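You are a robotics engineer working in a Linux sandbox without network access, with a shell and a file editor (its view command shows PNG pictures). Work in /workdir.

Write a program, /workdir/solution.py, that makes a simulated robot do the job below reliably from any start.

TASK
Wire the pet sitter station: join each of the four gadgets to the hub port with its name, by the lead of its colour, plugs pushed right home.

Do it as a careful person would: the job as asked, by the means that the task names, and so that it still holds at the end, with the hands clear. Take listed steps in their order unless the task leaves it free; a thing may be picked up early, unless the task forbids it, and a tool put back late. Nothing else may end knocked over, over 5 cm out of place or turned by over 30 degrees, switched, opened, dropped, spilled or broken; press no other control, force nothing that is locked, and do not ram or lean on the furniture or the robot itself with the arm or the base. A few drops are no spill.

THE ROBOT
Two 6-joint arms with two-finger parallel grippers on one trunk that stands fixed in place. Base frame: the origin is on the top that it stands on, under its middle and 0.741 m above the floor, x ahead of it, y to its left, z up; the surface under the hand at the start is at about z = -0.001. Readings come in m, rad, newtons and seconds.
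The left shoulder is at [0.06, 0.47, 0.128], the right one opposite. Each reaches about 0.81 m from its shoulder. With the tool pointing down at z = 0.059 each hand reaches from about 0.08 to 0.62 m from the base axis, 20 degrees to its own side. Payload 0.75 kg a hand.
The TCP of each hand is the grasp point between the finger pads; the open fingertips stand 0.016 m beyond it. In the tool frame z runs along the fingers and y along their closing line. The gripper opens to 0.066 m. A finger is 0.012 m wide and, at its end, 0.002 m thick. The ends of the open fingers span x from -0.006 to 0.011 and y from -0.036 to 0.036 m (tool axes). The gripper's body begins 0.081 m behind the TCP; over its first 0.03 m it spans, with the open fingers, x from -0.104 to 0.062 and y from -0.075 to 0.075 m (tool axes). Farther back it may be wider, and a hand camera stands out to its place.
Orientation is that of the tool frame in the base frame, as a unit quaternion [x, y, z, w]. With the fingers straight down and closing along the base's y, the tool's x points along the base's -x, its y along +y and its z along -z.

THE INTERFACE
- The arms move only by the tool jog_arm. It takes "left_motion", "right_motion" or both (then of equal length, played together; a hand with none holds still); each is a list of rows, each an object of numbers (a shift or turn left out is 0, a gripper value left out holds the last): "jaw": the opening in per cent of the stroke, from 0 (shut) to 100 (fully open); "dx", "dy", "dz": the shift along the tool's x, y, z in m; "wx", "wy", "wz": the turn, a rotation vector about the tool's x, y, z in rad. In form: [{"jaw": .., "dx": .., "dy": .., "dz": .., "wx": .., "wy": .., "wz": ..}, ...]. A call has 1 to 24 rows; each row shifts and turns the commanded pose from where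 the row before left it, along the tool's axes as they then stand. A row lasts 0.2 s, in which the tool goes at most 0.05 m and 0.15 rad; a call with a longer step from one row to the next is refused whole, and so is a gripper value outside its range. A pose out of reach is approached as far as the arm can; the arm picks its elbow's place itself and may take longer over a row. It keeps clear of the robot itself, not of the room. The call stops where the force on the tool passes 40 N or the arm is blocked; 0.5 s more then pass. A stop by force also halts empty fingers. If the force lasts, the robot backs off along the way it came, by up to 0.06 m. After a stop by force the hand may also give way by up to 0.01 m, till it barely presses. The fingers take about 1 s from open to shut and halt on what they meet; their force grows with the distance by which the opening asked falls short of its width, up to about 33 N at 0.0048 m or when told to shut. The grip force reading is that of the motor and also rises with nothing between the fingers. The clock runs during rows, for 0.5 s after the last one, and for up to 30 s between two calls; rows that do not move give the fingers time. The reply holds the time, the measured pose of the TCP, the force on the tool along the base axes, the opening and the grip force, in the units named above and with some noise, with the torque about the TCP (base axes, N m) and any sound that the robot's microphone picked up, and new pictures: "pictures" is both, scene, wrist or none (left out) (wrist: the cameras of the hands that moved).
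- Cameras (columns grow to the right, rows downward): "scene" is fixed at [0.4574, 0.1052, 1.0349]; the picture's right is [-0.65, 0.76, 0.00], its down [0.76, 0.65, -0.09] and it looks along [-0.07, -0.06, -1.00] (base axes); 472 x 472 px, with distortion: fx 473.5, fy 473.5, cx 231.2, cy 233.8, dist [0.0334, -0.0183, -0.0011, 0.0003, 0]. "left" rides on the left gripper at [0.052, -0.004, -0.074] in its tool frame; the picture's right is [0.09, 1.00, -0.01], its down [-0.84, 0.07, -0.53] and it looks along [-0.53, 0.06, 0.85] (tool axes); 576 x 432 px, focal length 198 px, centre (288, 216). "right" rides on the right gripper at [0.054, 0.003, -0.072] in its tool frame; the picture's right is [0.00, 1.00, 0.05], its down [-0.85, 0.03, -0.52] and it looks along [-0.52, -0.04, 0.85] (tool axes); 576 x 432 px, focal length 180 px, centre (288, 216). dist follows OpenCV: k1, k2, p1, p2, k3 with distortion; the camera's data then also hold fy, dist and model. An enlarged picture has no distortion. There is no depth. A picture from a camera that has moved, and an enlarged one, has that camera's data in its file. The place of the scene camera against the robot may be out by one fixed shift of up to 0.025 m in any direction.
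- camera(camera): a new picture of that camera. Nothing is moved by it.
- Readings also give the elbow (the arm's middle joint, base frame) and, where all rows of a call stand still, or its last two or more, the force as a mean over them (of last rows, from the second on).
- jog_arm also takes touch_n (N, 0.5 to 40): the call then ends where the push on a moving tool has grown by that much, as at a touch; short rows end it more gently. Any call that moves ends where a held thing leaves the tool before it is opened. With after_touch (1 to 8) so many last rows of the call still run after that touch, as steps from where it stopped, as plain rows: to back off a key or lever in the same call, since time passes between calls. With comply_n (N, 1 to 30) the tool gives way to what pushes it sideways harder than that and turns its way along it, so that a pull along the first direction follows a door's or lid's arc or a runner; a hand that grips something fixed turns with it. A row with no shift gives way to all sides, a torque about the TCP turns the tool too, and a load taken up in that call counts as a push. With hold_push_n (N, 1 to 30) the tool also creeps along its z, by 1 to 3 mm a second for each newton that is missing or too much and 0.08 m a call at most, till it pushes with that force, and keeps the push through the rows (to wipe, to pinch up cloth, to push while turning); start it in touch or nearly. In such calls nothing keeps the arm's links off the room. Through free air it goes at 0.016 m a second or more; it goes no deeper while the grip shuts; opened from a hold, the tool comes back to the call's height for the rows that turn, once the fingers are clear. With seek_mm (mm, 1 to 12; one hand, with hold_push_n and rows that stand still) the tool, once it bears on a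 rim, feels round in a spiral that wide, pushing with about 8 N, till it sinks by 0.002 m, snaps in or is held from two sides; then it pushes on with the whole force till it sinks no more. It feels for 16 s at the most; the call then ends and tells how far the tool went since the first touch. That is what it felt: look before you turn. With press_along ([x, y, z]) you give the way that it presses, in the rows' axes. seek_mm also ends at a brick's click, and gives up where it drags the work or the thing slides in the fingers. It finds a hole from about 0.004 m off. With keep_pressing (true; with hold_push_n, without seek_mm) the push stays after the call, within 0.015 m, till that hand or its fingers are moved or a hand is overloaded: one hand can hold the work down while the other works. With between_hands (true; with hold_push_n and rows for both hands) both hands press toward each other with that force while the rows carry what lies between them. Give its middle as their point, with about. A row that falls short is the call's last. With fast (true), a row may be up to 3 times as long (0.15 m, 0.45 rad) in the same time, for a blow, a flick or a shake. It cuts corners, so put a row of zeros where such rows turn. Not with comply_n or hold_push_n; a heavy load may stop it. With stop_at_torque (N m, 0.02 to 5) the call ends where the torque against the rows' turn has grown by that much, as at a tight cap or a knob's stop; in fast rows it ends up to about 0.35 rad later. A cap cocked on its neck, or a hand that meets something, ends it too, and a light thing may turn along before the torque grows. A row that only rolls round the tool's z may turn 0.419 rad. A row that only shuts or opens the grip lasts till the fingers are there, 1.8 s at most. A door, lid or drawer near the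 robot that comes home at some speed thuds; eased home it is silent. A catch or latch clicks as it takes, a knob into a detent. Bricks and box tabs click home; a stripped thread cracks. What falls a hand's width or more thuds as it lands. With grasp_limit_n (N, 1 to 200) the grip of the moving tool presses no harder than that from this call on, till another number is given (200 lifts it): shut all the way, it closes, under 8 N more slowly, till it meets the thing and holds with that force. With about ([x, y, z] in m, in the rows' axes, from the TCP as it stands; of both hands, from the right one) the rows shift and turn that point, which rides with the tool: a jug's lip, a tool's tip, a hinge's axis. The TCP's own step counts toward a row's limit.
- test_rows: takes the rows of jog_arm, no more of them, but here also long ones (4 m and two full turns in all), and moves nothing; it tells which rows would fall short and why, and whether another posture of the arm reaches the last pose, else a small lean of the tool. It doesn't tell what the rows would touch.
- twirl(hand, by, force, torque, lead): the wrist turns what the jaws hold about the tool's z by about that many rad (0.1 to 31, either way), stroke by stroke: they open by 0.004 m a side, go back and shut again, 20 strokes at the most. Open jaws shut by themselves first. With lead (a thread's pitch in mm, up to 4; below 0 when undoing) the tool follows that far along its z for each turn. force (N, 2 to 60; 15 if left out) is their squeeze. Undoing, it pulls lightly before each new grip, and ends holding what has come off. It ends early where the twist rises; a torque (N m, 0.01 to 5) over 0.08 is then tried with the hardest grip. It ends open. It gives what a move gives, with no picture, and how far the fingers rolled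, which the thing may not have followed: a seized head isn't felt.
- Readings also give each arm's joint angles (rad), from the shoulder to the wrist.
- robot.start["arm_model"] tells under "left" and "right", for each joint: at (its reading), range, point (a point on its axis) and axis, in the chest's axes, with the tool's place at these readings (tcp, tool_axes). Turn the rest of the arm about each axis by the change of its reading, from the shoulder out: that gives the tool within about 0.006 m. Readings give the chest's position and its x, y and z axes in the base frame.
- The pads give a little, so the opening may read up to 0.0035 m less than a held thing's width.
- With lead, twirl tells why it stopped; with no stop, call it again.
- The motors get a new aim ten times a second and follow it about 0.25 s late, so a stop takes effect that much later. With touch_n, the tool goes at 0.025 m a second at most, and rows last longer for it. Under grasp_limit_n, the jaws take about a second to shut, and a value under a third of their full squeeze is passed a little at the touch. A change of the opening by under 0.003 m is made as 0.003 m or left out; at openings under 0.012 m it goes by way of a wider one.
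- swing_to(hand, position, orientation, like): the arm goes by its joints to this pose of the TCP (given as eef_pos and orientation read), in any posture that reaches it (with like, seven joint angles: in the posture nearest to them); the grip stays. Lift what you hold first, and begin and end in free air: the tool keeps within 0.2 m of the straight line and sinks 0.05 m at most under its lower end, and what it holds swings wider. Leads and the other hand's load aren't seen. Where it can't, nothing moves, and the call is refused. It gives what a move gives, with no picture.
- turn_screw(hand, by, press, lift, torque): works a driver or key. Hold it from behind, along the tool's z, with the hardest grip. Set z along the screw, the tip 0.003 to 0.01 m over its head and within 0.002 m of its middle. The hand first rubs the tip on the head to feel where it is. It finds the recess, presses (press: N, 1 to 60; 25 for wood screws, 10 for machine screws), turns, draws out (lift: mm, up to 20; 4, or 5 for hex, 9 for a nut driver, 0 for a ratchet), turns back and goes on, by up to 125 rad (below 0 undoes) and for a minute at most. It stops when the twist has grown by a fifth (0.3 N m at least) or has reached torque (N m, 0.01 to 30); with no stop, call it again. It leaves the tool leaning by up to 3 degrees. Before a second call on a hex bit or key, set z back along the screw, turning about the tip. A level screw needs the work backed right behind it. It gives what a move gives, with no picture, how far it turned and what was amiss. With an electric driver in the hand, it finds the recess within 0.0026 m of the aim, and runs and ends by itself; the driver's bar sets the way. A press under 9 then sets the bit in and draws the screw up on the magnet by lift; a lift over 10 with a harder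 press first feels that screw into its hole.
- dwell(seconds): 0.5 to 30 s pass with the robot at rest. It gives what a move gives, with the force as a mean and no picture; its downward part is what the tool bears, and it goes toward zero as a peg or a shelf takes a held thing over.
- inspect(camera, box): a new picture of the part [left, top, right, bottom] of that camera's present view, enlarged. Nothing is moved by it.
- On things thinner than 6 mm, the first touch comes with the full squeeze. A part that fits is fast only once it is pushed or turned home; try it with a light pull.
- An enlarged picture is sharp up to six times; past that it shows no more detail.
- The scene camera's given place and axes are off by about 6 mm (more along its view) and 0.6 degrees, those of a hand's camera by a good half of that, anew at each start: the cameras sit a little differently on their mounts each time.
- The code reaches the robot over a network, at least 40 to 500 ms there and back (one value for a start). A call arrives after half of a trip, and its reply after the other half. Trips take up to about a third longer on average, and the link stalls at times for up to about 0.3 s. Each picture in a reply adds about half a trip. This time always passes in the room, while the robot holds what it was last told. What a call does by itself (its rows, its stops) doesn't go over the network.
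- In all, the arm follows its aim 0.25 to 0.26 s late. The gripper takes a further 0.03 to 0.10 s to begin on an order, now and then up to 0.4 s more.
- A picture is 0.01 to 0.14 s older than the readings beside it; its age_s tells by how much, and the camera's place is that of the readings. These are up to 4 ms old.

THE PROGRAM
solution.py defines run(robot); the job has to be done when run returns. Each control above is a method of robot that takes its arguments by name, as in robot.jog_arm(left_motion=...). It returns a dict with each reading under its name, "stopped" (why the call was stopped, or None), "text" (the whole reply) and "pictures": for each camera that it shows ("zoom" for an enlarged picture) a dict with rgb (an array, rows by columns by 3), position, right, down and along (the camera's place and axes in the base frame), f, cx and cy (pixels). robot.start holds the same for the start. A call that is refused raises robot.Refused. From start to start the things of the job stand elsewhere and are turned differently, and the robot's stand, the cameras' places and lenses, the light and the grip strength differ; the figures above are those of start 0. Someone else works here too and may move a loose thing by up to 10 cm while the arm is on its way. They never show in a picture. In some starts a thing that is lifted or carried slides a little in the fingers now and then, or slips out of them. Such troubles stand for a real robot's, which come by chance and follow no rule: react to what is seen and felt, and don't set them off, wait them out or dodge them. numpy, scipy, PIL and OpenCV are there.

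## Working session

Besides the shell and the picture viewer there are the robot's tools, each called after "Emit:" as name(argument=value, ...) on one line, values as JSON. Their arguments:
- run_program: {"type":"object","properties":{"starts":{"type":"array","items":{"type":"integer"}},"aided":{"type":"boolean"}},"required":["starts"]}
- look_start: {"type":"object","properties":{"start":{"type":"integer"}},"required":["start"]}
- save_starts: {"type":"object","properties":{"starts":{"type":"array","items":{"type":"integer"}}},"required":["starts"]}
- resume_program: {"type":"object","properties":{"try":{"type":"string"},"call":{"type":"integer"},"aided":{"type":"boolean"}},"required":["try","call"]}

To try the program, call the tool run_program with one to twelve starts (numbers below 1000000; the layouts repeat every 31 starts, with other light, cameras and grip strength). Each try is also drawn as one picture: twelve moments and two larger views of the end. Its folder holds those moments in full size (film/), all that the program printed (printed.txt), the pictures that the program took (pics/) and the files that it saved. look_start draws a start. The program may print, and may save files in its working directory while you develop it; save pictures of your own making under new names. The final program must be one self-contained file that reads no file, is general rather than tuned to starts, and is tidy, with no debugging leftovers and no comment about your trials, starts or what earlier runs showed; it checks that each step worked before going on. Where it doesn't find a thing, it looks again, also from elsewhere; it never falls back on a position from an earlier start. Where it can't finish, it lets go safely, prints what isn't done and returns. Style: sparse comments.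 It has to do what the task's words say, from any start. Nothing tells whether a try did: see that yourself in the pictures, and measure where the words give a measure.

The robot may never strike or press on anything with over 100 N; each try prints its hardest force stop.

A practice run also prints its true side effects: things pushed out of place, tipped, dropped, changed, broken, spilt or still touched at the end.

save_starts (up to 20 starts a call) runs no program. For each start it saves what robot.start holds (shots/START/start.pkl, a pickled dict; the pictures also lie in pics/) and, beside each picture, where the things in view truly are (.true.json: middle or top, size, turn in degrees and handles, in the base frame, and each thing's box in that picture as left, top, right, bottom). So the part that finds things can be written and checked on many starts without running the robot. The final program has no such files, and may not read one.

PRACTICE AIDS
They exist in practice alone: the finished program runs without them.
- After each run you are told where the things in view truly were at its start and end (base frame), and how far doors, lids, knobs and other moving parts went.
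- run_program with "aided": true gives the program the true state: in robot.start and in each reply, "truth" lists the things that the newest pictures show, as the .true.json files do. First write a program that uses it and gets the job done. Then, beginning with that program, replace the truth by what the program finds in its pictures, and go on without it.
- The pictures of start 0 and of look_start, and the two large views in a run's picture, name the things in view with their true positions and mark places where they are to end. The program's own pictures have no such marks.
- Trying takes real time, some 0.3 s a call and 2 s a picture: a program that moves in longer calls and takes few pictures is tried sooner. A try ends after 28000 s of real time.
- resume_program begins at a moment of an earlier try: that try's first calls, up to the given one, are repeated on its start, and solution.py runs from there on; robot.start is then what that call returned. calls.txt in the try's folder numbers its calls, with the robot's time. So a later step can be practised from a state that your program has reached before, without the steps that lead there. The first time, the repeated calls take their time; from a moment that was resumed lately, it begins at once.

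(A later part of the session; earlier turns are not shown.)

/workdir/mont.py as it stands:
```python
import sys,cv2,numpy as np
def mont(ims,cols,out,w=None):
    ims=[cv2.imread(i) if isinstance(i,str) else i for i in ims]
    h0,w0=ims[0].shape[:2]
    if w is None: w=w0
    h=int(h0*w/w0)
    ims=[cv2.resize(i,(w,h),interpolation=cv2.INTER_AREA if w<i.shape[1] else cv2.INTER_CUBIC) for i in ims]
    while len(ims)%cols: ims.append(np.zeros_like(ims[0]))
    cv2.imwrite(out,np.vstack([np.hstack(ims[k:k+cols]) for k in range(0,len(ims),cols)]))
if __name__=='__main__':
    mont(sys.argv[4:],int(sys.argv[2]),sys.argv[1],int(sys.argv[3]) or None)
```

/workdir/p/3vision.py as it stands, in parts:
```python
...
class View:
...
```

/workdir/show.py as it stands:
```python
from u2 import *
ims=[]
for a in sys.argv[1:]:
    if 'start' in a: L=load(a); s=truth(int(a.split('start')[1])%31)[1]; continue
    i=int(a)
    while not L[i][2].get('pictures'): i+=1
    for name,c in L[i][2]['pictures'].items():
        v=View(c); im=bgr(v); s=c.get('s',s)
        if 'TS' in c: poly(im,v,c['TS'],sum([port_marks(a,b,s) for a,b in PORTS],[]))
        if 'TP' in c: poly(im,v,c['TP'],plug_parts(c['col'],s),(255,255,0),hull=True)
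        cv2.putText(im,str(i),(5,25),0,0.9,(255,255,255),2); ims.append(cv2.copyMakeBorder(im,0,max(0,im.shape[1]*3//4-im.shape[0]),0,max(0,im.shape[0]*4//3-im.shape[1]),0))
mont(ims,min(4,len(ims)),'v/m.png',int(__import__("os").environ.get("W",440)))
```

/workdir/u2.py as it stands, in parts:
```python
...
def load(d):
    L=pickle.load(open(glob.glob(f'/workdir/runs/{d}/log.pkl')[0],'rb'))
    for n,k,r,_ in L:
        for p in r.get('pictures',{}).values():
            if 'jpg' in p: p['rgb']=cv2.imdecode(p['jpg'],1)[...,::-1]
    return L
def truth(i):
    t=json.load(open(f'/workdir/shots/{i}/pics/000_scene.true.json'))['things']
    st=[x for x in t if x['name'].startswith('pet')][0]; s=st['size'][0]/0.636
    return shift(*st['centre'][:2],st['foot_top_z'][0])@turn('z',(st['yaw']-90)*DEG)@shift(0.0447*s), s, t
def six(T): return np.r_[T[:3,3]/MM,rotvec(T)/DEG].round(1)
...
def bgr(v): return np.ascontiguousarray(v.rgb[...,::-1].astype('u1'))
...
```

View /workdir/v/m.png

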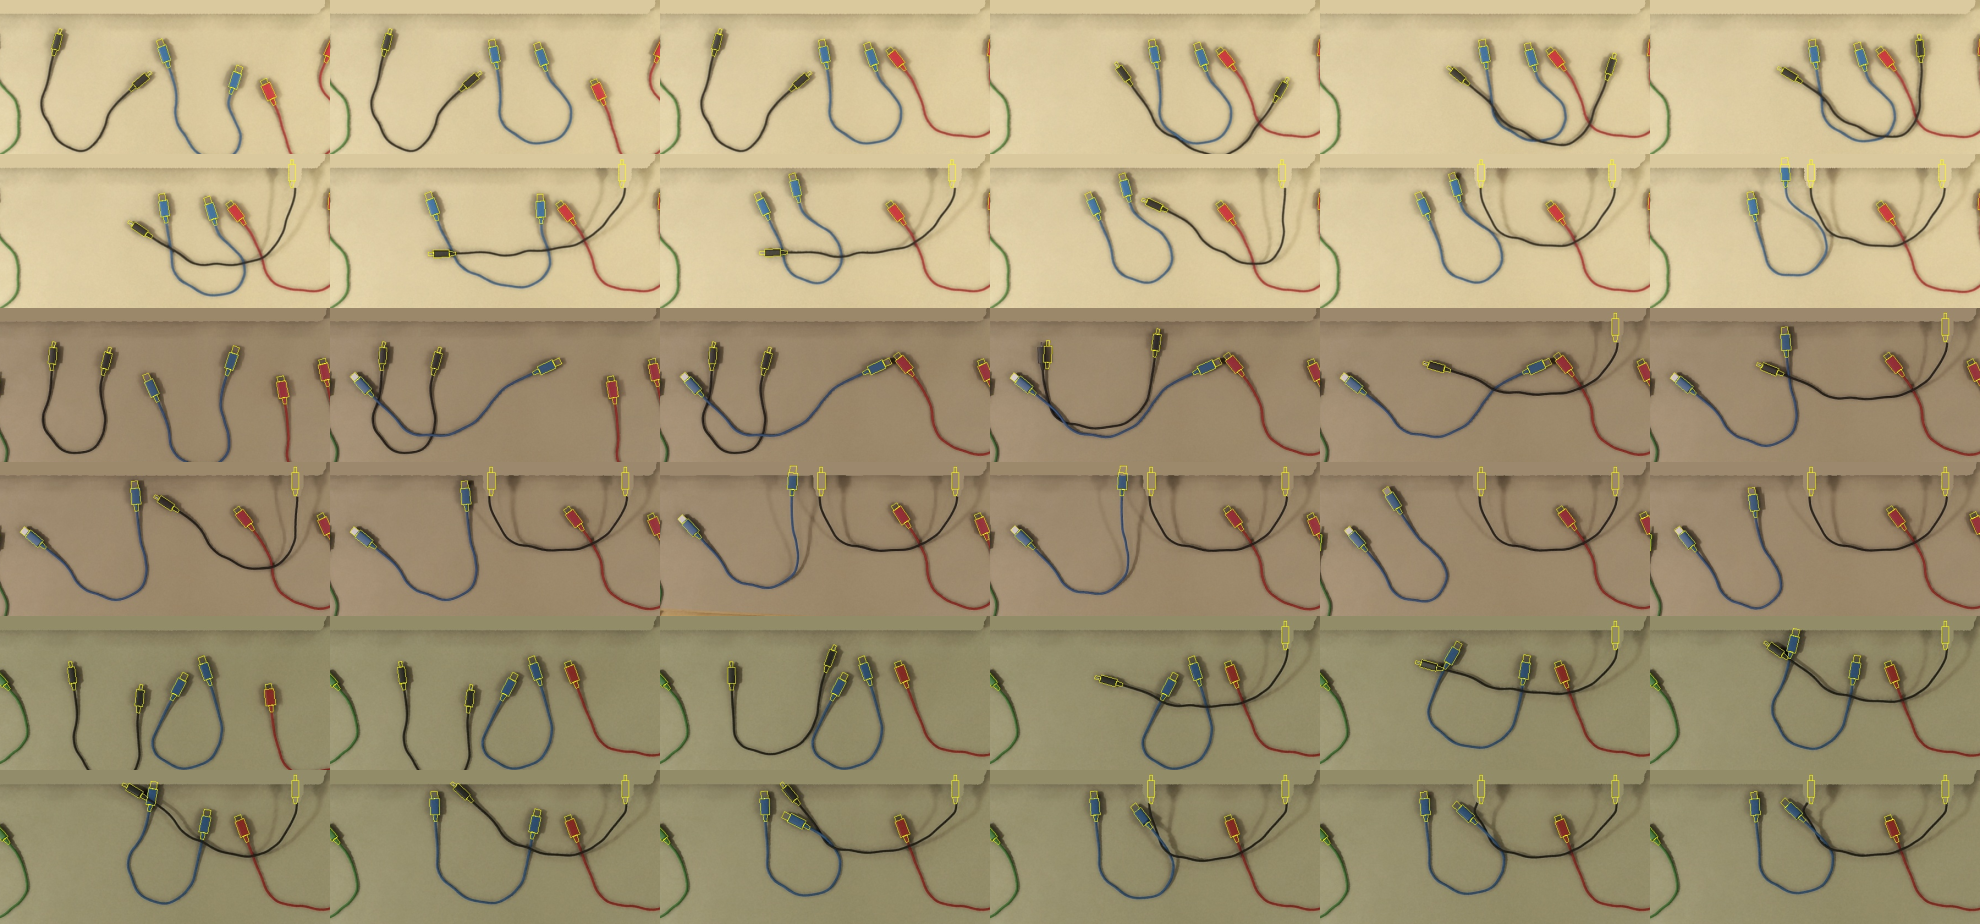

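```bash
cd /workdir && f(){ ./lg -a $1 | awk -v a=$2 -v b=$3 '$1=="##" || ($1>=a && $1<=b)' | grep -v runup; }; f 021_start40 385 432; f 021_start23 565 638; f 021_start29 345 394; f 021_start41 355 400;  f 021_start41 870 915
```

```text
## 021_start40
386 #held down [-2.4 -2.2 3] [0.8 -0.7 25.2]
387 #face 1.00 [-0.2 -0.1 -0.1 -0.1 0.1 -0.1]
389 #face 0.97 [-0.4 0.7 1 -0.1 -0.3 -0.7]
394 #face 0.99 [-0.8 0.5 0.8 0.1 -0.2 0.2]
394 #line 0.84 [-0.1 0.6 -0.2 20.8 1.3 0.1] [-0.5 -0.1 -0.6 -7.4 -0.9 0.1]
396 #face 0.99 [-0.2 0.1 -0.1 0 -0.1 0.2]
396 #line 0.83 [2.5 0.3 0.8 20.5 0.4 -0.4] [-0.5 -0.1 -0.7 -7.1 -0.9 -0]
401 #face 1.00 [0.1 0.1 0.1 0 -0.1 0.1]
401 #line 0.72 [3.6 -0.7 -0.3 21.4 0.2 -0.3] [-0.5 0 -0.6 -6 -1 -0.4]
406 #face 0.99 [0.2 -0.1 -0.2 0.1 -0.1 0.2]
406 #line 0.87 [2.7 0.9 0.4 21.8 0.2 -0.4] [-0.3 0 -0.5 -4.7 -1.4 -0.8]
406 line3 0.87 [2.7 0.9 0.4 21.8 0.2 -0.4] 578
408 #face 1.00 [-0.3 0.3 0.2 0.2 -0.2 0]
410 #face 0.99 [0.1 0.5 0.2 0.1 -0.2 0.1]
410 #push 4 [-3.5 0.4 -0.1 22.2 -0.9 -0.6] [-2.5 -3.3 -2.4] 1.00 0.031 [None]
412 #face 1.00 [-0.1 0.2 0.1 0.3 -0.2 0.1]
412 #push 7 [-8.1 0.2 -0.2 22.5 0.3 0.3] [3.3 -2.2 -1.4] 1.00 0.050 [None]
414 #face 1.00 [0.7 0.3 -0.9 0.1 -0.1 0.2]
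414 #push 10 [-10.8 0.1 -0.2 20.2 -0.5 -0.2] [6.7 -1.7 -0.2] 1.00 0.065 [None]
416 #face 1.00 [0.4 0.3 -0.2 0.2 -0.1 0.1]
416 #push 13 [-13.2 0 -0.2 20.1 -0.8 -0.2] [2 -6 -4.5] 1.00 0.082 [None]
418 #face 1.00 [0.3 -0.1 -0.2 0.1 -0.1 0.1]
418 #push 16 [-14.6 -0.2 -0.1 20.8 -0.1 1] [10.7 -2.6 0.2] 1.00 0.105 [None]
419 !! right arm stopped: stopped in row 6 (right hand): the force on the tool passed its limit at 40 N (the readings are from after the stop); the commanded pose is now the measured one
## 021_start23
568 #held down [-1.5 -0.2 2.4] [-0.8 0.4 29.9]
569 #face 1.00 [0 -0.1 -0.2 0 0 -0.1]
571 #face 1.00 [-0.7 0.7 0.4 0.1 -0.4 -0]
574 #face 1.00 [-0.3 0.3 0.4 0.1 -0.4 0.1]
574 #line 0.93 [2.9 -0.8 -1.2 2.2 -1.7 -0.5] [-2.8 -0.3 -1.3 -9.8 -3.6 0.3]
579 #face 1.00 [0.3 0.1 0.4 -0.2 -0.1 -0.1]
579 #line 0.92 [4.2 0.6 -1.3 1.7 -1 -0.2] [-2.7 -0.3 -1.3 -9.4 -4.4 0]
584 #face 1.00 [-0.1 0.2 0.1 0.1 0.1 0]
584 #line 0.91 [3 -1.3 -1.9 2.5 -1.6 -0.6] [-2.5 -0.3 -1.2 -8.7 -5.5 -0.2]
589 #face 1.00 [0.1 0 0.2 -0.2 -0.1 -0]
589 #line 0.90 [3.2 0.4 -1.1 2 -0.7 0.1] [-2.4 -0.2 -1.2 -8.4 -6.1 -0.4]
589 line3 0.90 [3.2 0.4 -1.1 2 -0.7 0.1] 575
591 #face 1.00 [-0.2 -0.1 -0.1 0.1 0.1 0]
593 #face 1.00 [0.1 -0.1 0.2 0.1 0 0.1]
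593 #push 4 [-1.3 -0.2 -0.8 3.3 0.2 -0.4] [4.7 0.1 -0.2] 1.00 0.034 [None]
595 #face 1.00 [0.1 0.2 0.1 0 0 0]
595 #push 7 [-1.3 -0.2 -0.7 3.7 0.2 -0.5] [2.9 -4.2 -2.8] 1.00 0.048 [None]
597 #face 1.00 [0.4 -0.2 0.1 0 0 0.1]
597 #push 10 [-1.8 -0.1 0.2 4.3 -1.3 -0.6] [7.6 -2.6 2.6] 1.00 0.072 [None]
599 #face 1.00 [0.2 -0.1 -0.1 -0.1 0.1 0.1]
599 #push 13 [-2.3 0 0.1 4.2 -0.1 -1.2] [9 -4.5 -2.2] 1.00 0.093 [None]
602 #face 1.00 [0.7 -0.3 0.3 0.1 0.1 0]
602 #push 16 [-4.6 -0.2 -0.9 0.5 5.9 0.3] [9.8 -5.6 -1] 0.94 0.117 [None, None]
605 #face 0.99 [-0.1 0 -0.6 0.3 0.1 -0.1]
605 #push 19 [-7.4 -0.3 -0.3 0.9 -0.3 2.6] [11 -4.1 2.4] 0.90 0.120 [None, None]
608 #face 1.00 [4.5 -1 0.7 0.3 0 -0.3]
608 #push 22 [-7.8 0 -0.3 1.4 0 0.5] [11.8 -5.8 3.6] 0.88 0.120 [None, None]
611 #face 1.00 [3.4 -0.3 0.7 0.2 -0.1 -0.2]
611 #push 25 [-7.9 0.2 -0.5 1.8 -0.8 -0.4] [16.3 -3.4 4.3] 0.88 0.120 [None, None]
614 #face 1.00 [4.4 -0.7 -0.2 0.2 0.4 -0.7]
614 #push 28 [-9.1 0.2 -0.2 1.8 -0.4 0.4] [14.8 -0.3 3.2] 0.88 0.120 [None, None]
617 #face 1.00 [4.5 -0.6 0.2 0 0.2 -0.5]
617 #push 31 [-10.2 0.2 0 1.9 0.1 -0.2] [14.4 -0.8 4.5] 0.85 0.120 [None, None]
617 push -0.6,-0.5,-0.9 4:-1.3 7:-1.3 10:-1.8 13:-2.3 16p:-4.6 19p:-7.4 22p:-7.8 25p:-7.9 28p:-9.1 31p:-10.2 False
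620 !! right arm stopped: stopped in row 5 (right hand): the force on the tool passed its limit at 40 N (the readings are from after the stop); the commanded pose is now the measured one
626 withdraw [-8.8 -0.2 2.9]
## 021_start29
350 #held down [-0.4 0 2.5] [0.9 -1 26.9]
351 #face 1.00 [0 0 -0.1 0 0 0]
353 #face 1.00 [0 -0.3 0.5 0.1 -0.1 -0]
358 #face 1.00 [-0.3 -0.2 0.4 0.4 -0.5 -0.2]
358 #line 0.81 [2.4 -0.5 -0.2 2.3 1.8 0.4] [-2.4 -0.3 1 -0.4 6 0.9]
358 line0 0.81 [2.4 -0.5 -0.2 2.3 1.8 0.4] 578
360 #face 1.00 [0.2 0 -0.1 0.1 -0.1 -0]
362 #face 1.00 [0.1 0 0.3 0.1 -0.1 0]
362 #push 4 [-2.4 -0.2 1.5 2.8 1.7 -0.5] [1.7 -1.8 1.1] 1.00 0.029 [None]
364 #face 1.00 [0.2 0 -0.1 0 0 0]
364 #push 7 [-2.6 -0.3 1.8 2.5 1.3 -1.4] [5.3 -3.3 -2.9] 1.00 0.046 [None]
366 #face 0.99 [0 -0.1 -0.4 0 -0.1 -0]
366 #push 10 [-8.2 -0.1 0.3 0.4 2.8 -1.2] [7.1 0.1 3.8] 1.00 0.057 [None]
368 #face 1.00 [0.4 -0.4 0.2 0.2 -0.1 -0.1]
368 #push 13 [-8.3 -0.3 0.5 0.7 -0.5 0.3] [13.3 0 1.9] 1.00 0.080 [None]
370 #face 0.99 [1.5 -0.1 0.9 0.2 -0.2 -0.1]
370 #push 16 [-9.8 -0.3 0.6 0.5 -0.3 0.9] [12.8 -3.7 0.3] 1.00 0.094 [None]
371 !! right arm stopped: stopped in row 5 (left hand): the force on the tool passed its limit at 43 N (the readings are from after the stop); the commanded pose is now the measured one
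377 withdraw [-9 0.7 1.7]
378 withdraw [3.9 2.8 2.2]
391 #fit 0.63
## 021_start41
355 #face 1.00 [0 -0.1 -0.1 0 0 -0]
357 #face 0.98 [-0.1 0.3 1.8 0.6 0.2 0]
361 #face 1.00 [0 0 0.4 0.5 0 0.1]
361 #line 0.88 [2.3 -0.3 0.2 0.4 -0.5 -0.2] [17.8 0.6 1.9 1.8 -11.2 -1.2]
361 line0 0.88 [2.3 -0.3 0.2 0.4 -0.5 -0.2] 572
363 #face 1.00 [0 0 0 0 -0.1 0.1]
365 #face 0.99 [-0.1 0.1 0.1 0 -0.1 0]
365 #push 4 [-1.9 0.7 -0.2 0.1 -1.1 0.4] [-2.5 6.9 -6.2] 1.00 0.029 [None]
367 #face 0.98 [0.1 0.4 0.1 -0.3 0 -0.1]
367 #push 7 [-5 0.7 -0.3 0.2 -0.7 0.1] [7.2 1 2.5] 1.00 0.057 [None]
369 #face 0.98 [0 -0.1 0.3 0 0.1 -0.1]
369 #push 10 [-7.2 1.1 0.2 -0.1 -1 -0.6] [6.5 4 2] 1.00 0.067 [None]
371 #face 0.98 [0.2 0.1 0.3 0.1 0.1 -0]
371 #push 13 [-9.4 1.1 0 0.1 -1.4 -0.3] [10.9 4 -0.9] 1.00 0.089 [None]
373 #face 0.97 [-0.2 0.1 0.1 0.1 0.1 -0]
373 #push 16 [-9.1 0.9 0.1 -0.1 -1.5 0.3] [13.5 3.7 -2.1] 1.00 0.104 [None]
375 #face 0.98 [0.2 0.5 0.1 0.1 0.1 -0.1]
375 #push 19 [-9.3 1 0 0.3 -1.2 0.2] [21.8 -3.2 2.9] 1.00 0.120 [None]
377 #face 0.98 [0.2 -0.2 -0.2 0.1 0.1 -0.1]
377 #push 22 [-8.9 0.9 0.1 0 -1.9 0.2] [20.9 0.7 0.9] 1.00 0.120 [None]
379 #face 0.97 [0 0.1 0.4 0.2 0.1 -0.1]
379 #push 25 [-8.7 1 0.3 0.2 -1.5 0.4] [17.2 3.8 -2.2] 1.00 0.120 [None]
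380 !! left arm stopped: stopped in row 11 (left hand): the arm was blocked (hand on something outside); the commanded pose is now the measured one
385 withdraw [-6.7 0 2.4]
388 #carry 55 13/6 9/7 6/1
389 #face 0.97 [0.6 0.8 -4.5 -0.1 -1.6 0.3]
391 laid [-2 3 -5 -1 0 0] [-4 4 1]
## 021_start41
871 #face 0.98 [1 0.1 0.7 -1.1 0.3 0.8]
876 #face 0.98 [-0.1 -0.4 -0.1 -0.2 0 0.1]
876 #line 0.78 [1.8 0.9 0 -0.4 1.5 -0] [-1.1 0.5 -3.6 1.5 -20.3 -1.6]
878 #face 0.97 [0.1 -0.1 -0.2 0.1 0.3 -0.1]
878 #line 0.75 [3.6 -0.5 0 0.3 0 -0] [-1.3 0.6 -3.8 1.9 -20 -1.5]
878 line1 0.75 [3.6 -0.5 0 0.3 0 -0] 519
880 #face 1.00 [-0.1 0.1 0.3 0 0 0]
882 #face 1.00 [0.1 -0.4 0 0 0 -0]
882 #push 4 [-5.1 0.1 -0.9 0 0.3 -0.1] [2.8 -0.6 -0.7] 1.00 0.027 [None]
884 #face 1.00 [0.1 -0.2 0 0 0 -0]
884 #push 7 [-5.1 0 -0.9 -0.1 0.2 0.1] [8.3 0.9 -3.4] 1.00 0.032 [None]
886 #face 1.00 [-0.2 -0.1 0 0 0 0]
886 #push 10 [-5.3 0.6 -0.9 0 -1.2 -1.1] [6.4 -0.6 -2.2] 1.00 0.038 [None]
888 #face 1.00 [0.1 0 0.2 -0.1 0 0]
888 #push 13 [-2.1 0.1 3.1 -1 16.7 0.2] [11 1.9 -5.1] 1.00 0.053 [None]
890 #face 1.00 [-0.1 -0.3 -0.4 0.7 -0.1 -0.4]
890 #push 16 [-2.7 -0.1 -3 -0.5 -8.1 1.2] [12.1 -0.5 -2.7] 1.00 0.070 [None]
892 #face 0.97 [1 0 0.2 -0.3 0.3 0.2]
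892 #push 19 [-8.3 -0.1 -6.5 -1.8 13.3 2.6] [8.4 -3.6 -9] 1.00 0.082 [None]
892 push -3.3,-0.9,-0.9 4:-5.1 7:-5.1 10:-5.3 13:-2.1 16:-2.7 19:-8.3 False
895 #face 0.97 [0.3 0.5 -0.8 0 0.1 0]
897 #face 0.98 [-0.6 0.1 -1 0.4 0 -0.2]
902 #face 0.91 [-2.3 0.5 0.6 1.3 -2.3 -0.1]
902 #line 0.56 [5.5 -1.9 3.3 2.1 5.7 0.3] [9.6 0.2 4.2 0.4 25.8 0.1]
904 !! right arm stopped: stopped in row 7 (right hand): the force on the tool passed its limit at 40 N (the readings are from after the stop); the commanded pose is now the measured one
```

```bash
cd /workdir && cat > a25.py <<'E'
# push statistics over runs
import glob,re,collections,sys
R=collections.defaultdict(list)
for f in sorted(glob.glob('runs/0[12][0-9]_start*/log.txt')):
    if int(f[5:8])<int(sys.argv[1]): continue
    cur=None
    for l in open(f):
        m=re.match(r'\d+ == ([a-z]+\d) \S+ (\S)',l)
        if m: cur=m.group(1)+m.group(2)
        m=re.match(r'\d+ +push .* (\S+) (True|False)',l)
        if m: R[cur].append(m.group(1).split(':')[0]+('' if m.group(2)=='True' else 'F(%s)'%m.group(1).split(':')[1])+('' if '*' in l or m.group(2)=='False' else '?'))
for k in sorted(R): print(k,' '.join(sorted(R[k],key=lambda s:int(re.match(r'\d+',s).group()))))
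E
python3 a25.py 16
```

```text
Traceback (most recent call last):
  File "/workdir/a25.py", line 12, in <module>
    for k in sorted(R): print(k,' '.join(sorted(R[k],key=lambda s:int(re.match(r'\d+',s).group()))))
             ~~~~~~^^^
TypeError: '<' not supported between instances of 'NoneType' and 'str'
```

```bash
cd /workdir && python3 a25.py 18; ls runs | cut -c1-3 | uniq -c | tr '\n' ' '; du -sh runs; df -h /workdir | tail -1; cat > a26.py <<'E'
from u2 import *
L=pickle.load(open(f'runs/{sys.argv[1]}/log.pkl','rb'))
for i in range(int(sys.argv[2]),int(sys.argv[3])+1):
    n,k,r,h=L[i]
    if n=='jog_arm':
        print(i,[ (a[0],len(b)) for a,b in k.items() if 'motion' in a],*[ (np.round(r.get(s+'_mean force',r[s+'_wrist_force'])),np.round(np.array(r[s+'_eef_pos'])*1000,1)) for s in('left','right')],r.get('heard'),(r['stopped'] or '')[:60])
print(L[int(sys.argv[3])][2]['text'])
E
python3 a26.py 021_start40 409 419 | sed 's/array//g'; python3 a26.py 021_start29 361 371 | sed 's/array//g' | head -8
```

```text
black4L 4F(0.9) 10 10 13F(-3.1) 13 13 13 13F(-2.0) 13F(-0.5) 13F(-1.1) 13F(-1.8) 13F(-3.4) 13 13 13 13 13 13 16 16 16 16 16 19 19 22
black7L 4F(-1.6) 4F(-2.3) 4F(-2.8) 4F(-0.4) 10 10 10 10F(-4.9) 10 13 13 13 13F(-0.2) 13F(-0.6) 13F(-1.1) 13F(-0.9) 13 13 13 13 13 13 16 16 16 19 19 19
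blue0R 10 10 13 13 13 13 13 13 16 16 16 16 16 16 16 16 19 19 19 19F(-8.3)
blue3L 10 10 13 13 13 13 13 16 16 16 19 22
blue3R 4F(2.3) 4F(2.6) 4F(1.8) 4F(2.8) 4F(2.4) 4F(9.2) 4F(4.9) 7F(2.9) 10F(-1.5) 10F(3.5) 13 13 13pF(-0.2) 16 31pF(-10.2) 31pF(-10.6)
green1R 10 10 10 10 10 10 10 13 13 13 13 13 13 13 13 16 16 16
green2R 10 10 10 10 10 13 13 13 13 13 16 16 16 19 22
red5L 10 10 10 10 10 10 13 13 13 13 13F(-1.4) 13F(2.8) 13F(0.5) 13 13 13 13 16 16 16 16 19
red6L 10 10 10 10 13 13 13 13 13 13 13 13 13 13 16 16 16 19
      1 003       1 004       2 005       5 006       1 007       2 008       2 009       2 010       4 011      12 012       3 016       1 017       1 018       8 019       8 020      12 021 3.2G	runs
/dev/vda        252G  5.0G   77G   7% /
409 [('r', 6)] (([ 1., -2., 27.]), ([365.5,  68.3,  84.1])) (([ 5.,  0., -3.]), ([461.1, -66.5,  62.5])) None 
411 [('r', 6)] (([ 1., -1., 27.]), ([365.4,  68.3,  84.1])) (([11.,  2., -2.]), ([456.9, -66.3,  61.9])) None 
413 [('r', 12)] (([-0., -1., 26.]), ([365.4,  68.3,  84.1])) (([14.,  3., -1.]), ([453.6, -66.7,  62.4])) None 
415 [('r', 12)] (([-0., -1., 27.]), ([365.3,  68.3,  84.1])) (([10., -2., -5.]), ([450.7, -67.1,  62.5])) None 
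417 [('r', 12)] (([-1., -0., 27.]), ([365.1,  68.2,  84.1])) (([18.,  3., -0.]), ([448.5, -66.5,  62. ])) None 
419 [('r', 12)] (([ 1., -1.,  1.]), ([365. ,  67.9,  84. ])) (([5., 2., 5.]), ([448.1, -66.7,  62.1])) None stopped in row 6 (right hand): the force on the tool passed 
time: 737.4
left_eef_pos: [0.365, 0.0679, 0.084]
left_orientation: [0.991, 0.082, 0.003, 0.107]
left_wrist_force: [0.9, -0.9, 0.9]
left_torque: [0.01, -0.03, 0.01]
left_width: 0.0
left_finger_force: 26.0
left_joint angles: [0.876, 0.449, 0.0, 1.438, 0.133, 1.077, -2.154]
left_elbow: [0.1779, 0.3291, 0.373]
right_eef_pos: [0.4481, -0.0667, 0.0621]
right_orientation: [0.956, 0.08, -0.181, -0.216]
right_wrist_force: [5.2, 1.6, 4.7]
right_torque: [-0.14, 0.18, 0.2]
right_width: 0.0126
right_finger_force: 33.1
right_joint angles: [0.613, 0.887, 0.0, 0.822, 0.562, 1.543, -2.744]
right_elbow: [0.281, -0.3152, 0.271]
right joints allow a turn about the tool's z of: [5.76, -0.175]
chest position: [-0.0002, 0.0, 0.1279]
chest axes: [[1.0, 0.0, 0.0001], [0.0, 1.0, 0.0], [-0.0001, 0.0, 1.0]]
stops so far: 1, the hardest at 40 N
stopped in row 6 (right hand): the force on the tool passed its limit at 40 N (the readings are from after the stop); the commanded pose is now the measured one
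361 [('r', 6)] (([-0., -0., 29.]), ([401.9, 272.7, 134.8])) (([7., 4., 1.]), ([451.8, -22.1,  58. ])) None 
363 [('r', 6)] (([-1.,  0., 31.]), ([401.8, 272.7, 134.8])) (([10.,  3., -3.]), ([451.4, -22.9,  59. ])) None 
365 [('r', 12)] (([-0., -0., 30.]), ([401.8, 272.7, 134.8])) (([12.,  6.,  4.]), ([445.4, -21.4,  55.1])) None 
367 [('r', 12)] (([-0., -0., 33.]), ([401.6, 272.6, 134.7])) (([19.,  5.,  2.]), ([444.6, -21. ,  57.3])) None 
369 [('r', 12)] (([-4.,  1., 38.]), ([401.1, 272.6, 134.8])) (([18.,  2.,  0.]), ([441.8, -21.2,  58.6])) None 
371 [('r', 12)] (([-0.,  1.,  0.]), ([399.8, 272. , 135.9])) (([ 0., -1., -2.]), ([441. , -21.6,  59.5])) None stopped in row 5 (left hand): the force on the tool passed i
time: 651.3
left_eef_pos: [0.3998, 0.272, 0.1359]
```

```bash
cd /workdir && cat > a26.py <<'E'
from u2 import *
L=pickle.load(open(f'runs/{sys.argv[1]}/log.pkl','rb'))
f=lambda a:'['+' '.join('%.0f'%x for x in a)+']'
for i in range(int(sys.argv[2]),int(sys.argv[3])+1):
    n,k,r,h=L[i]
    if n=='jog_arm':
        print(i,*[a[0]+str(len(b)) for a,b in k.items() if 'motion' in a],*[f(r.get(s+'_mean force',r[s+'_wrist_force']))+f(np.array(r[s+'_eef_pos'])*1000)+'w%.1f'%(r[s+'_width']*1000) for s in('left','right')],r.get('heard') or '',(r['stopped'] or '')[:60])
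    else: print(i,n)
E
python3 a26.py 021_start40 417 432; python3 show.py 021_start40 418 422 437 839 021_start41 379 886 888 892; grep -h "#hold" runs/021_start{23,29,17,19}/log.txt | cut -d' ' -f3- | tr -s ' ' | paste - - - - 
```

```text
417 r12 [-1 -0 27][365 68 84]w0.0 [18 3 -0][448 -66 62]w12.6  
418 inspect
419 r12 [1 -1 1][365 68 84]w0.0 [5 2 5][448 -67 62]w12.6  stopped in row 6 (right hand): the force on the tool passed 
420 r5 [0 -0 2][365 68 84]w0.0 [2 1 -4][448 -67 62]w12.6  
421 l3 [2 -3 17][365 68 84]w0.0 [2 1 -5][448 -67 62]w12.6  
422 l3 [-1 2 23][365 68 84]w0.0 [2 1 -5][448 -67 62]w12.6  
423 l3 [-0 -1 26][365 68 84]w0.0 [2 1 -4][448 -67 62]w12.6  
424 r6 [0 0 32][367 68 84]w0.0 [-29 -27 -3][452 -64 62]w12.6  stopped in row 6 (right hand): the force on the tool passed 
425 r2 [0 -0 3][367 68 84]w0.0 [1 0 -0][451 -65 61]w25.8  
426 r7 [1 -1 2][367 68 84]w0.0 [0 0 -2][450 -65 117]w25.8  
427 r23 [0 -1 0][367 68 84]w0.0 [2 -1 2][282 -543 311]w25.8  
428 swing_to
429 l24 [2 0 2][283 543 309]w0.0 [0 -1 2][284 -540 308]w25.8  
430 swing_to
431 inspect
432 inspect
(-32, 50, 70) [25. 60. 90.] apart 0.096 cost 2.0	(-32, 50, 70) [25. 60. 90.] apart 0.096 cost 2.0	(-32, -168, 116) [15. 30. 90.] apart 0.085 cost 1.6	(-38, 270, 118) [ 15. -30. 90.] apart 0.104 cost 2.4
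(-32, 10, 70) [ 15. -90. 240.] apart 0.052 cost 1.5	(-32, -70, 70) [ 25. -60. 90.] apart 0.073 cost 1.9	(-32, 70, 70) [ 25. -90. 240.] apart 0.044 cost 1.5	(-32, -168, 116) [15. 30. 90.] apart 0.096 cost 1.9
(-32, -10, 70) [ 15. 90. 120.] apart 0.049 cost 1.5	(-38, 270, 118) [ 15. -30. 90.] apart 0.108 cost 2.4	(-32, 70, 70) [35. 60. 90.] apart 0.108 cost 2.2	(-32, -168, 116) [15. 30. 90.] apart 0.090 cost 1.6
(-38, 270, 118) [ 15. -30. 90.] apart 0.110 cost 2.4	(-32, 10, 70) [ 15. -60. 270.] apart 0.053 cost 1.5	(-32, -70, 70) [ 25. -60. 120.] apart 0.085 cost 1.9	(-32, 70, 70) [ 25. -90. 240.] apart 0.047 cost 1.5
(-32, -70, 70) [ 25. 90. 120.] apart 0.041 cost 1.9	(-32, -10, 70) [ 15. 60. 150.] apart 0.050 cost 1.5	(-38, 270, 118) [ 15. -30. 90.] apart 0.111 cost 2.4	(-32, 30, 70) [35. 60. 90.] apart 0.129 cost 2.6
(-32, -168, 116) [15. 30. 90.] apart 0.073 cost 1.6	(-32, -10, 70) [ 15. -90. 180.] apart 0.048 cost 1.4	(-32, -70, 70) [ 15. -60. 90.] apart 0.063 cost 1.7	(-32, 50, 70) [ 15. -60. 270.] apart 0.051 cost 1.1
(-32, -70, 70) [ 25. 90. 180.] apart 0.039 cost 1.9	(-32, -10, 70) [ 25. 60. 240.] apart 0.065 cost 1.8	(-32, -168, 116) [ 25. 90. 120.] apart 0.046 cost 1.5	(-32, -70, 70) [ 25. 90. 180.] apart 0.039 cost 1.9
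(-32, -70, 70) [ 25. 60. 240.] apart 0.191 cost 3.0	(-32, -70, 70) [ 25. 60. 240.] apart 0.189 cost 3.0	(-32, -168, 116) [15. 30. 90.] apart 0.089 cost 1.6	(-32, -168, 116) [ 25. 90. 120.] apart 0.042 cost 1.6
(-32, -50, 70) [ 15. -90. 240.] apart 0.051 cost 1.0	(-32, -70, 70) [ 15. -30. 270.] apart 0.060 cost 1.7	(-32, -70, 70) [ 15. -30. 270.] apart 0.061 cost 1.7	(-32, -168, 116) [15. 30. 90.] apart 0.096 cost 2.0
(-32, -70, 70) [ 25. 60. 270.] apart 0.109 cost 2.2			
```

View /workdir/v/m.png

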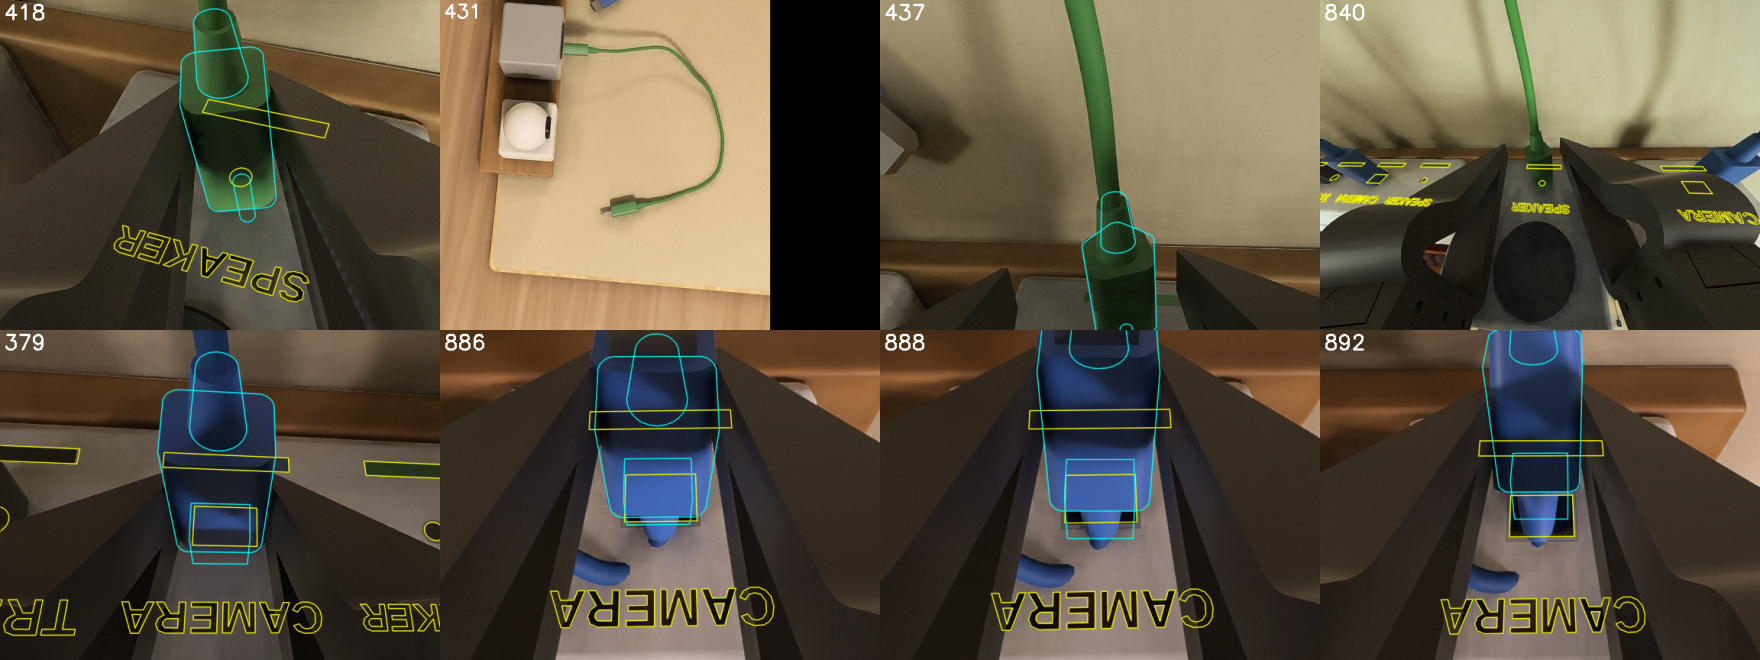

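```bash
cd /workdir && cat > a27.py <<'E'
from u2 import *
for d in sorted(glob.glob('runs/0[12][0-9]_start*/log.pkl')):
    if int(d[5:8])<19: continue
    L=pickle.load(open(d,'rb'))
    print(d[5:-8],Counter((n,r.get('heard')) for n,k,r,h in L if r.get('heard') or 'heard' in r.get('text','')), [i for i,(n,k,r,h) in enumerate(L) if n!='jog_arm' and 'heard' in r.get('text','')])
    if 'start40' in d: print(L[418][2]['text'], L[418][2].keys())
E
python3 a27.py
```

```text
019_start0 Counter({('jog_arm', 'snap'): 8}) []
019_start16 Counter({('jog_arm', 'snap'): 8}) []
019_start19 Counter() []
019_start2 Counter({('jog_arm', 'snap'): 8}) []
019_start21 Counter({('jog_arm', 'snap'): 8}) []
019_start25 Counter({('jog_arm', 'snap'): 8}) []
019_start27 Counter({('jog_arm', 'snap'): 8, ('jog_arm', 'thud'): 1}) []
019_start4 Counter({('jog_arm', 'snap'): 8}) []
020_start10 Counter() []
020_start16 Counter() []
020_start19 Counter() []
020_start31 Counter() []
020_start40 Counter() []Traceback (most recent call last):
  File "/workdir/a27.py", line 6, in <module>
    if 'start40' in d: print(L[418][2]['text'], L[418][2].keys())
                             ~^^^^^
IndexError: list index out of range
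```

```bash
cd /workdir && python3 - <<'E'
from u2 import *
L=load('021_start41')
idx=[i for i,(n,k,r,h) in enumerate(L) if n=='inspect' and k['camera']=='scene']
print(idx[:8],idx[-3:])
ims=[bgr(View(L[i][2]['pictures']['zoom'])) for i in idx[:4]+idx[-3:-2]+[j for j in idx if 820<j<830][:1]]
mont(ims,3,'v/m.png',600)
for i in range(31):
    d=json.load(open(f'shots/{i}/pics/000_scene.json')); S,s,t=truth(i)
    print(i,(inv(S)@np.r_[d['position'],1])[:3].round(2),six(S)[[0,1,5]],end=' | ')
E
```

```text
[5, 6, 7, 8, 93, 94, 95, 125] [1213, 1214, 1215]
0 [0.1  0.05 1.03] [354.1  59.2  -1. ] | 1 [0.08 0.09 1.07] [278.3  52.2  -1. ] | 2 [ 0.24 -0.01  1.07] [414.4   5.9   4. ] | 3 [0.19 0.21 0.99] [366.4  65.2   3. ] | 4 [ 0.28 -0.06  1.  ] [303.8  44.6  -6. ] | 5 [ 0.19 -0.04  1.06] [365.3  60.2   3. ] | 6 [0.21 0.18 1.03] [350.4  88.7   5. ] | 7 [0.21 0.08 1.02] [327.4  58.7   1. ] | 8 [0.18 0.15 1.05] [444.7  78.1   8. ] | 9 [ 0.21 -0.04  1.04] [428.  103.7  10. ] | 10 [0.62 0.32 0.72] [324.8  68.8   1. ] | 11 [0.11 0.   1.06] [399.6  79.7   5. ] | 12 [ 0.04 -0.01  1.08] [365.2  86.9   8. ] | 13 [ 0.31 -0.06  0.99] [276.7  30.3  -5. ] | 14 [ 0.2  -0.25  1.  ] [306.   49.2   3. ] | 15 [0.06 0.02 1.09] [434.7  34.6   2. ] | 16 [0.23 0.1  1.03] [234.5  52.4  -6. ] | 17 [0.1  0.19 1.02] [449.9  71.    0. ] | 18 [0.03 0.07 1.05] [407.2  36.8  -3. ] | 19 [0.04 0.12 1.07] [473.5  29.    4. ] | 20 [ 0.05 -0.05  1.08] [360.4  84.3   3. ] | 21 [0.07 0.01 1.05] [445.5  57.    0. ] | 22 [0.24 0.09 1.01] [341.9  85.   -4. ] | 23 [0.1  0.07 1.03] [451.6  -8.2  -7. ] | 24 [ 0.28 -0.05  1.01] [373.9  17.3  -5. ] | 25 [-0.07  0.03  1.07] [258.   22.3  -1. ] | 26 [0.18 0.09 1.06] [319.1  31.    0. ] | 27 [0.11 0.19 1.07] [452.3  17.   11. ] | 28 [ 0.26 -0.06  1.03] [316.5  65.4   6. ] |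 29 [0.08 0.16 1.03] [455.1  -0.9  -5. ] | 30 [ 0.25 -0.07  0.98] [345.5  42.7  -8. ] | 
```

View /workdir/v/m.png

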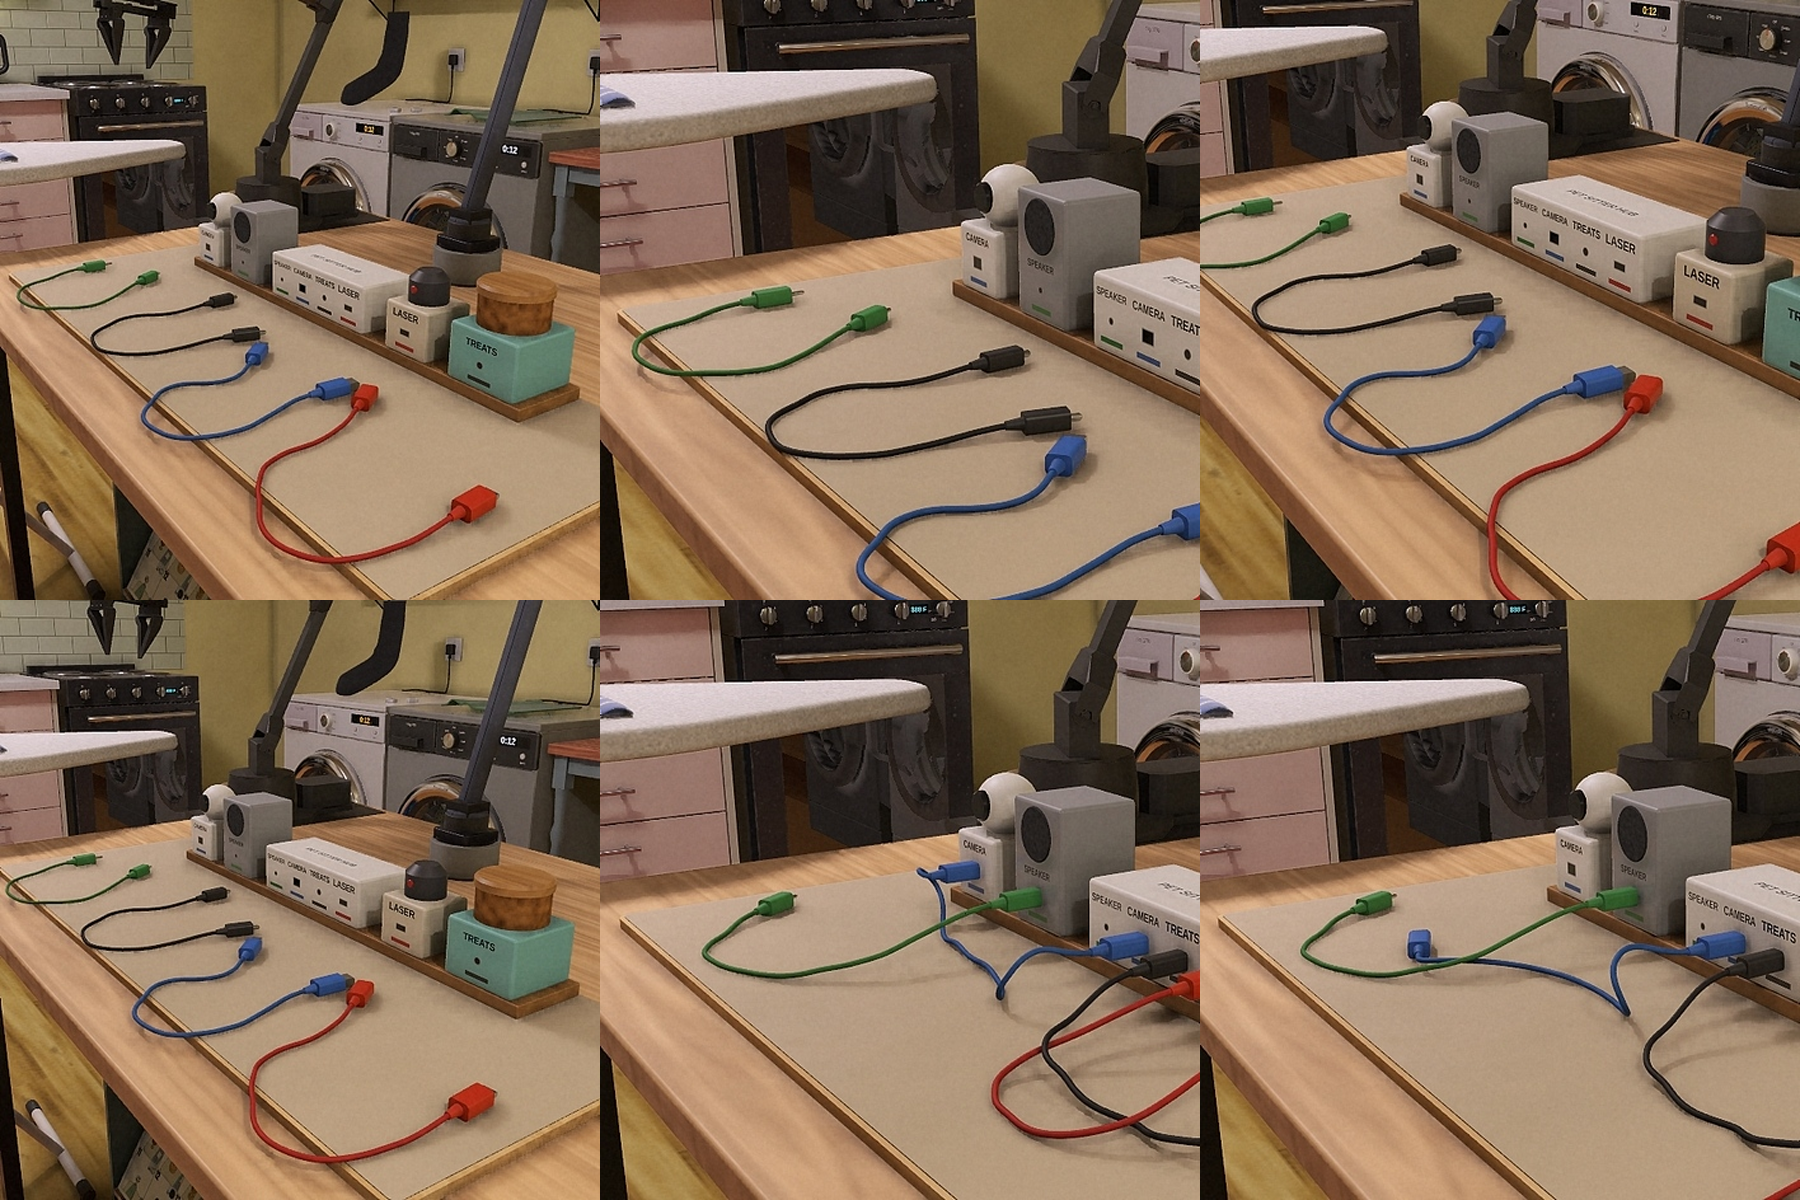

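```bash
cd /workdir && sed -i 's/<19/<21/' a27.py && python3 a27.py; ./lb 021_start14 | grep -n -B1 -A1 '!!'; ./lb 021_start15 | grep  '!!';  ./lb 021_start27 | grep  '!!'; ./lb 021_start11 | grep  '!!'; ./lb 021_start19 | grep 'stopped'; cat runs/021_start11/printed.txt; tail -n 3 runs/021_start11/calls.txt
```

```text
021_start11 Counter({('jog_arm', 'snap'): 8}) []
021_start14 Counter({('jog_arm', 'snap'): 8}) []
021_start15 Counter({('jog_arm', 'snap'): 8}) []
021_start17 Counter({('jog_arm', 'snap'): 8, ('jog_arm', 'pop'): 1}) []
021_start18 Counter({('jog_arm', 'snap'): 8}) []
021_start19 Counter({('jog_arm', 'snap'): 7}) []
021_start23 Counter({('jog_arm', 'snap'): 7}) []
021_start27 Counter({('jog_arm', 'snap'): 8}) []
021_start29 Counter({('jog_arm', 'snap'): 7}) []
021_start40 Counter({('jog_arm', 'snap'): 6}) []
3.79 times; it has an f, cx and cy of its own dict_keys(['stopped', 'text', '3.79 times; it has an f, cx and cy of its own', 'pictures'])
021_start41 Counter({('jog_arm', 'snap'): 7}) []
4-75 red5 (51,209,41) L-16/>(130,256,0);held 0.89 [0 0 0 -1 -1 -1] in 0/34 w-1.1 up1[0 0 1]
5:101 black7 (110,-57,23) L-8x-10/;plug 0.81 [0 -2 2 -10 0 -0];held 0.84 [-1 0 2 0 -3 -0] in 0/31 w-1.3 up2[1 2 1];line0 0.86 [4.1 0.2 -0.1 -0.2 -1.1 0.1] 372;push 13:-0.2 False;withdraw [-0.6 1.6 1.6];line1 0.83 [4.2 -0.2 -1.1 -0.1 -0.5 0.1] 378;push 13:-0.6 False;withdraw [-0.7 1.5 1.5];line0 0.87 [3.6 -0.3 0.6 0.1 -0.7 0.3] 378;push 13:-1.1 False;withdraw [-1.1 1.3 1.6];line0 0.83 [4.2 -0.2 -0.3 0.1 -1 0.2] 377;push 13:-0.9 False;withdraw [-1.1 1.3 1.6];210 !! the black plug does not go in
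6-230 black7 (87,133,40) L-16/;held 0.88 [-1 0 1 -2 -4 -0] in 0/31 w-1.1 up5[0 1 -0];line1 0.75 [3.6 -0.1 -0.5 -0.1 0 0.1] 396;push 19:-7.5* True
7:289 black4 (74,-73,62) L-8/;held 0.81 [-1 0 2 0 -2 0] in -10/21 w-1.3 up2[0 -1 2];line1 0.86 [2.9 0.3 -0.3 0.1 -0.5 -0.1] 524;push 13:-2.0 False;withdraw [-2.1 1.1 1.4];withdraw [-1.7 1 1.3];line3 0.84 [4.4 -0.2 -1.1 0.1 -1 0.4] 531;push 13:-0.5 False;withdraw [-0.5 1.6 1.9];withdraw [-0.4 1 1.8];line1 0.88 [4 0.5 0.8 -0.2 -1.2 0.2] 528;push 13:-1.1 False;withdraw [-1.3 1.2 1.8];withdraw [-1 0.6 1.4];line2 0.88 [3.5 -0.1 0.2 0.3 -0.8 0.1] 528;push 13:-1.8 False;withdraw [-2 1.2 1.6];withdraw [-2 0.4 1.3];431 !! the black plug does not go in
8-448 blue0 (31,-67,32) R-8/>(70,-109,20);held 0.98 [-1 0 1 1 -1 -0] in 0/33 w-1.5 up0[0 1 0]
104 black7 (103,-120,67) L-32x-18/x10;held 0.63 [0 0 -2 10 -2 -1] in 0/31 w+0.2 up2[0 -2 5];line0 0.83 [3.2 -0.4 -0.1 10.8 0.5 0] 510;153 !! the black plug does not show in the fingers
288 black4 (119,-86,93) L-32/x-25;plug 0.90 [-3 -2 2 10 0 -2];held 0.93 [3 0 -5 9 -3 -1] in -10/31 w-0.9 up2[2 -2 2];line0 0.86 [3.5 -0.3 0 -25 0.7 0] 561;push 13:-3.4 False;withdraw [-3.4 -6.5 -12.4];line3 0.80 [9.3 -11.6 0.1 -29.4 -8.4 11.6] 598;push -2.6,-10.3,-25.4 4:0.9 False;365 !! the port does not show
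328 blue3 (87,153,-49) Lr-4/x-18>(30,-33,20);in 38/26 w-14.1 up7[1 -1 -1];343 !! no clean grip on the blue plug
348 blue3 (63,167,-44) Lr4/x-18>(30,-21,0);in 38/26 w-14.3 up5[1 0 1];364 !! no clean grip on the blue plug
369 blue3 (41,177,-41) L-8z10/x-18>(30,-33,20);plug 0.85 [2 1 2 13 -8 -1];in 38/27 w-11.5 up4[1 2 1];384 !! no clean grip on the blue plug
402 blue0 (31,-64,2) R-4x10/;in 26/26 w-16.3 up0[1 1 7];420 !! no clean grip on the blue plug
172 black7 (84,-167,74) L-36z20/x15;held 0.84 [-3 0 -2 1 0 -0] in 0/36 w-1.3 up-4?[1 -1 3];line0 0.96 [2.5 -0.4 0 15.5 0.7 0.1] 557;push 10:-4.9 False;228 !! left arm stopped: stopped in row 6 (left hand): the force on the tool passed its limit at 41 N (the readings are from after the stop); the commanded pose is now the measured one
502 blue0 (67,-127,-30) R-4x18/;held 0.87 [-2 0 -2 2 -2 -1] in 26/26 w-1.2 up0[20 -6 2];541 !! right arm stopped: stopped in row 7 (left hand): the force on the tool passed its limit at 42 N (the readings are from after the stop); the commanded pose is now the measured one
Trying again: no clean grip on the blue plug.
All four leads are plugged in.
718 1224.3 s inspect
719 1224.7 s inspect
720 1225.1 s inspect
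```

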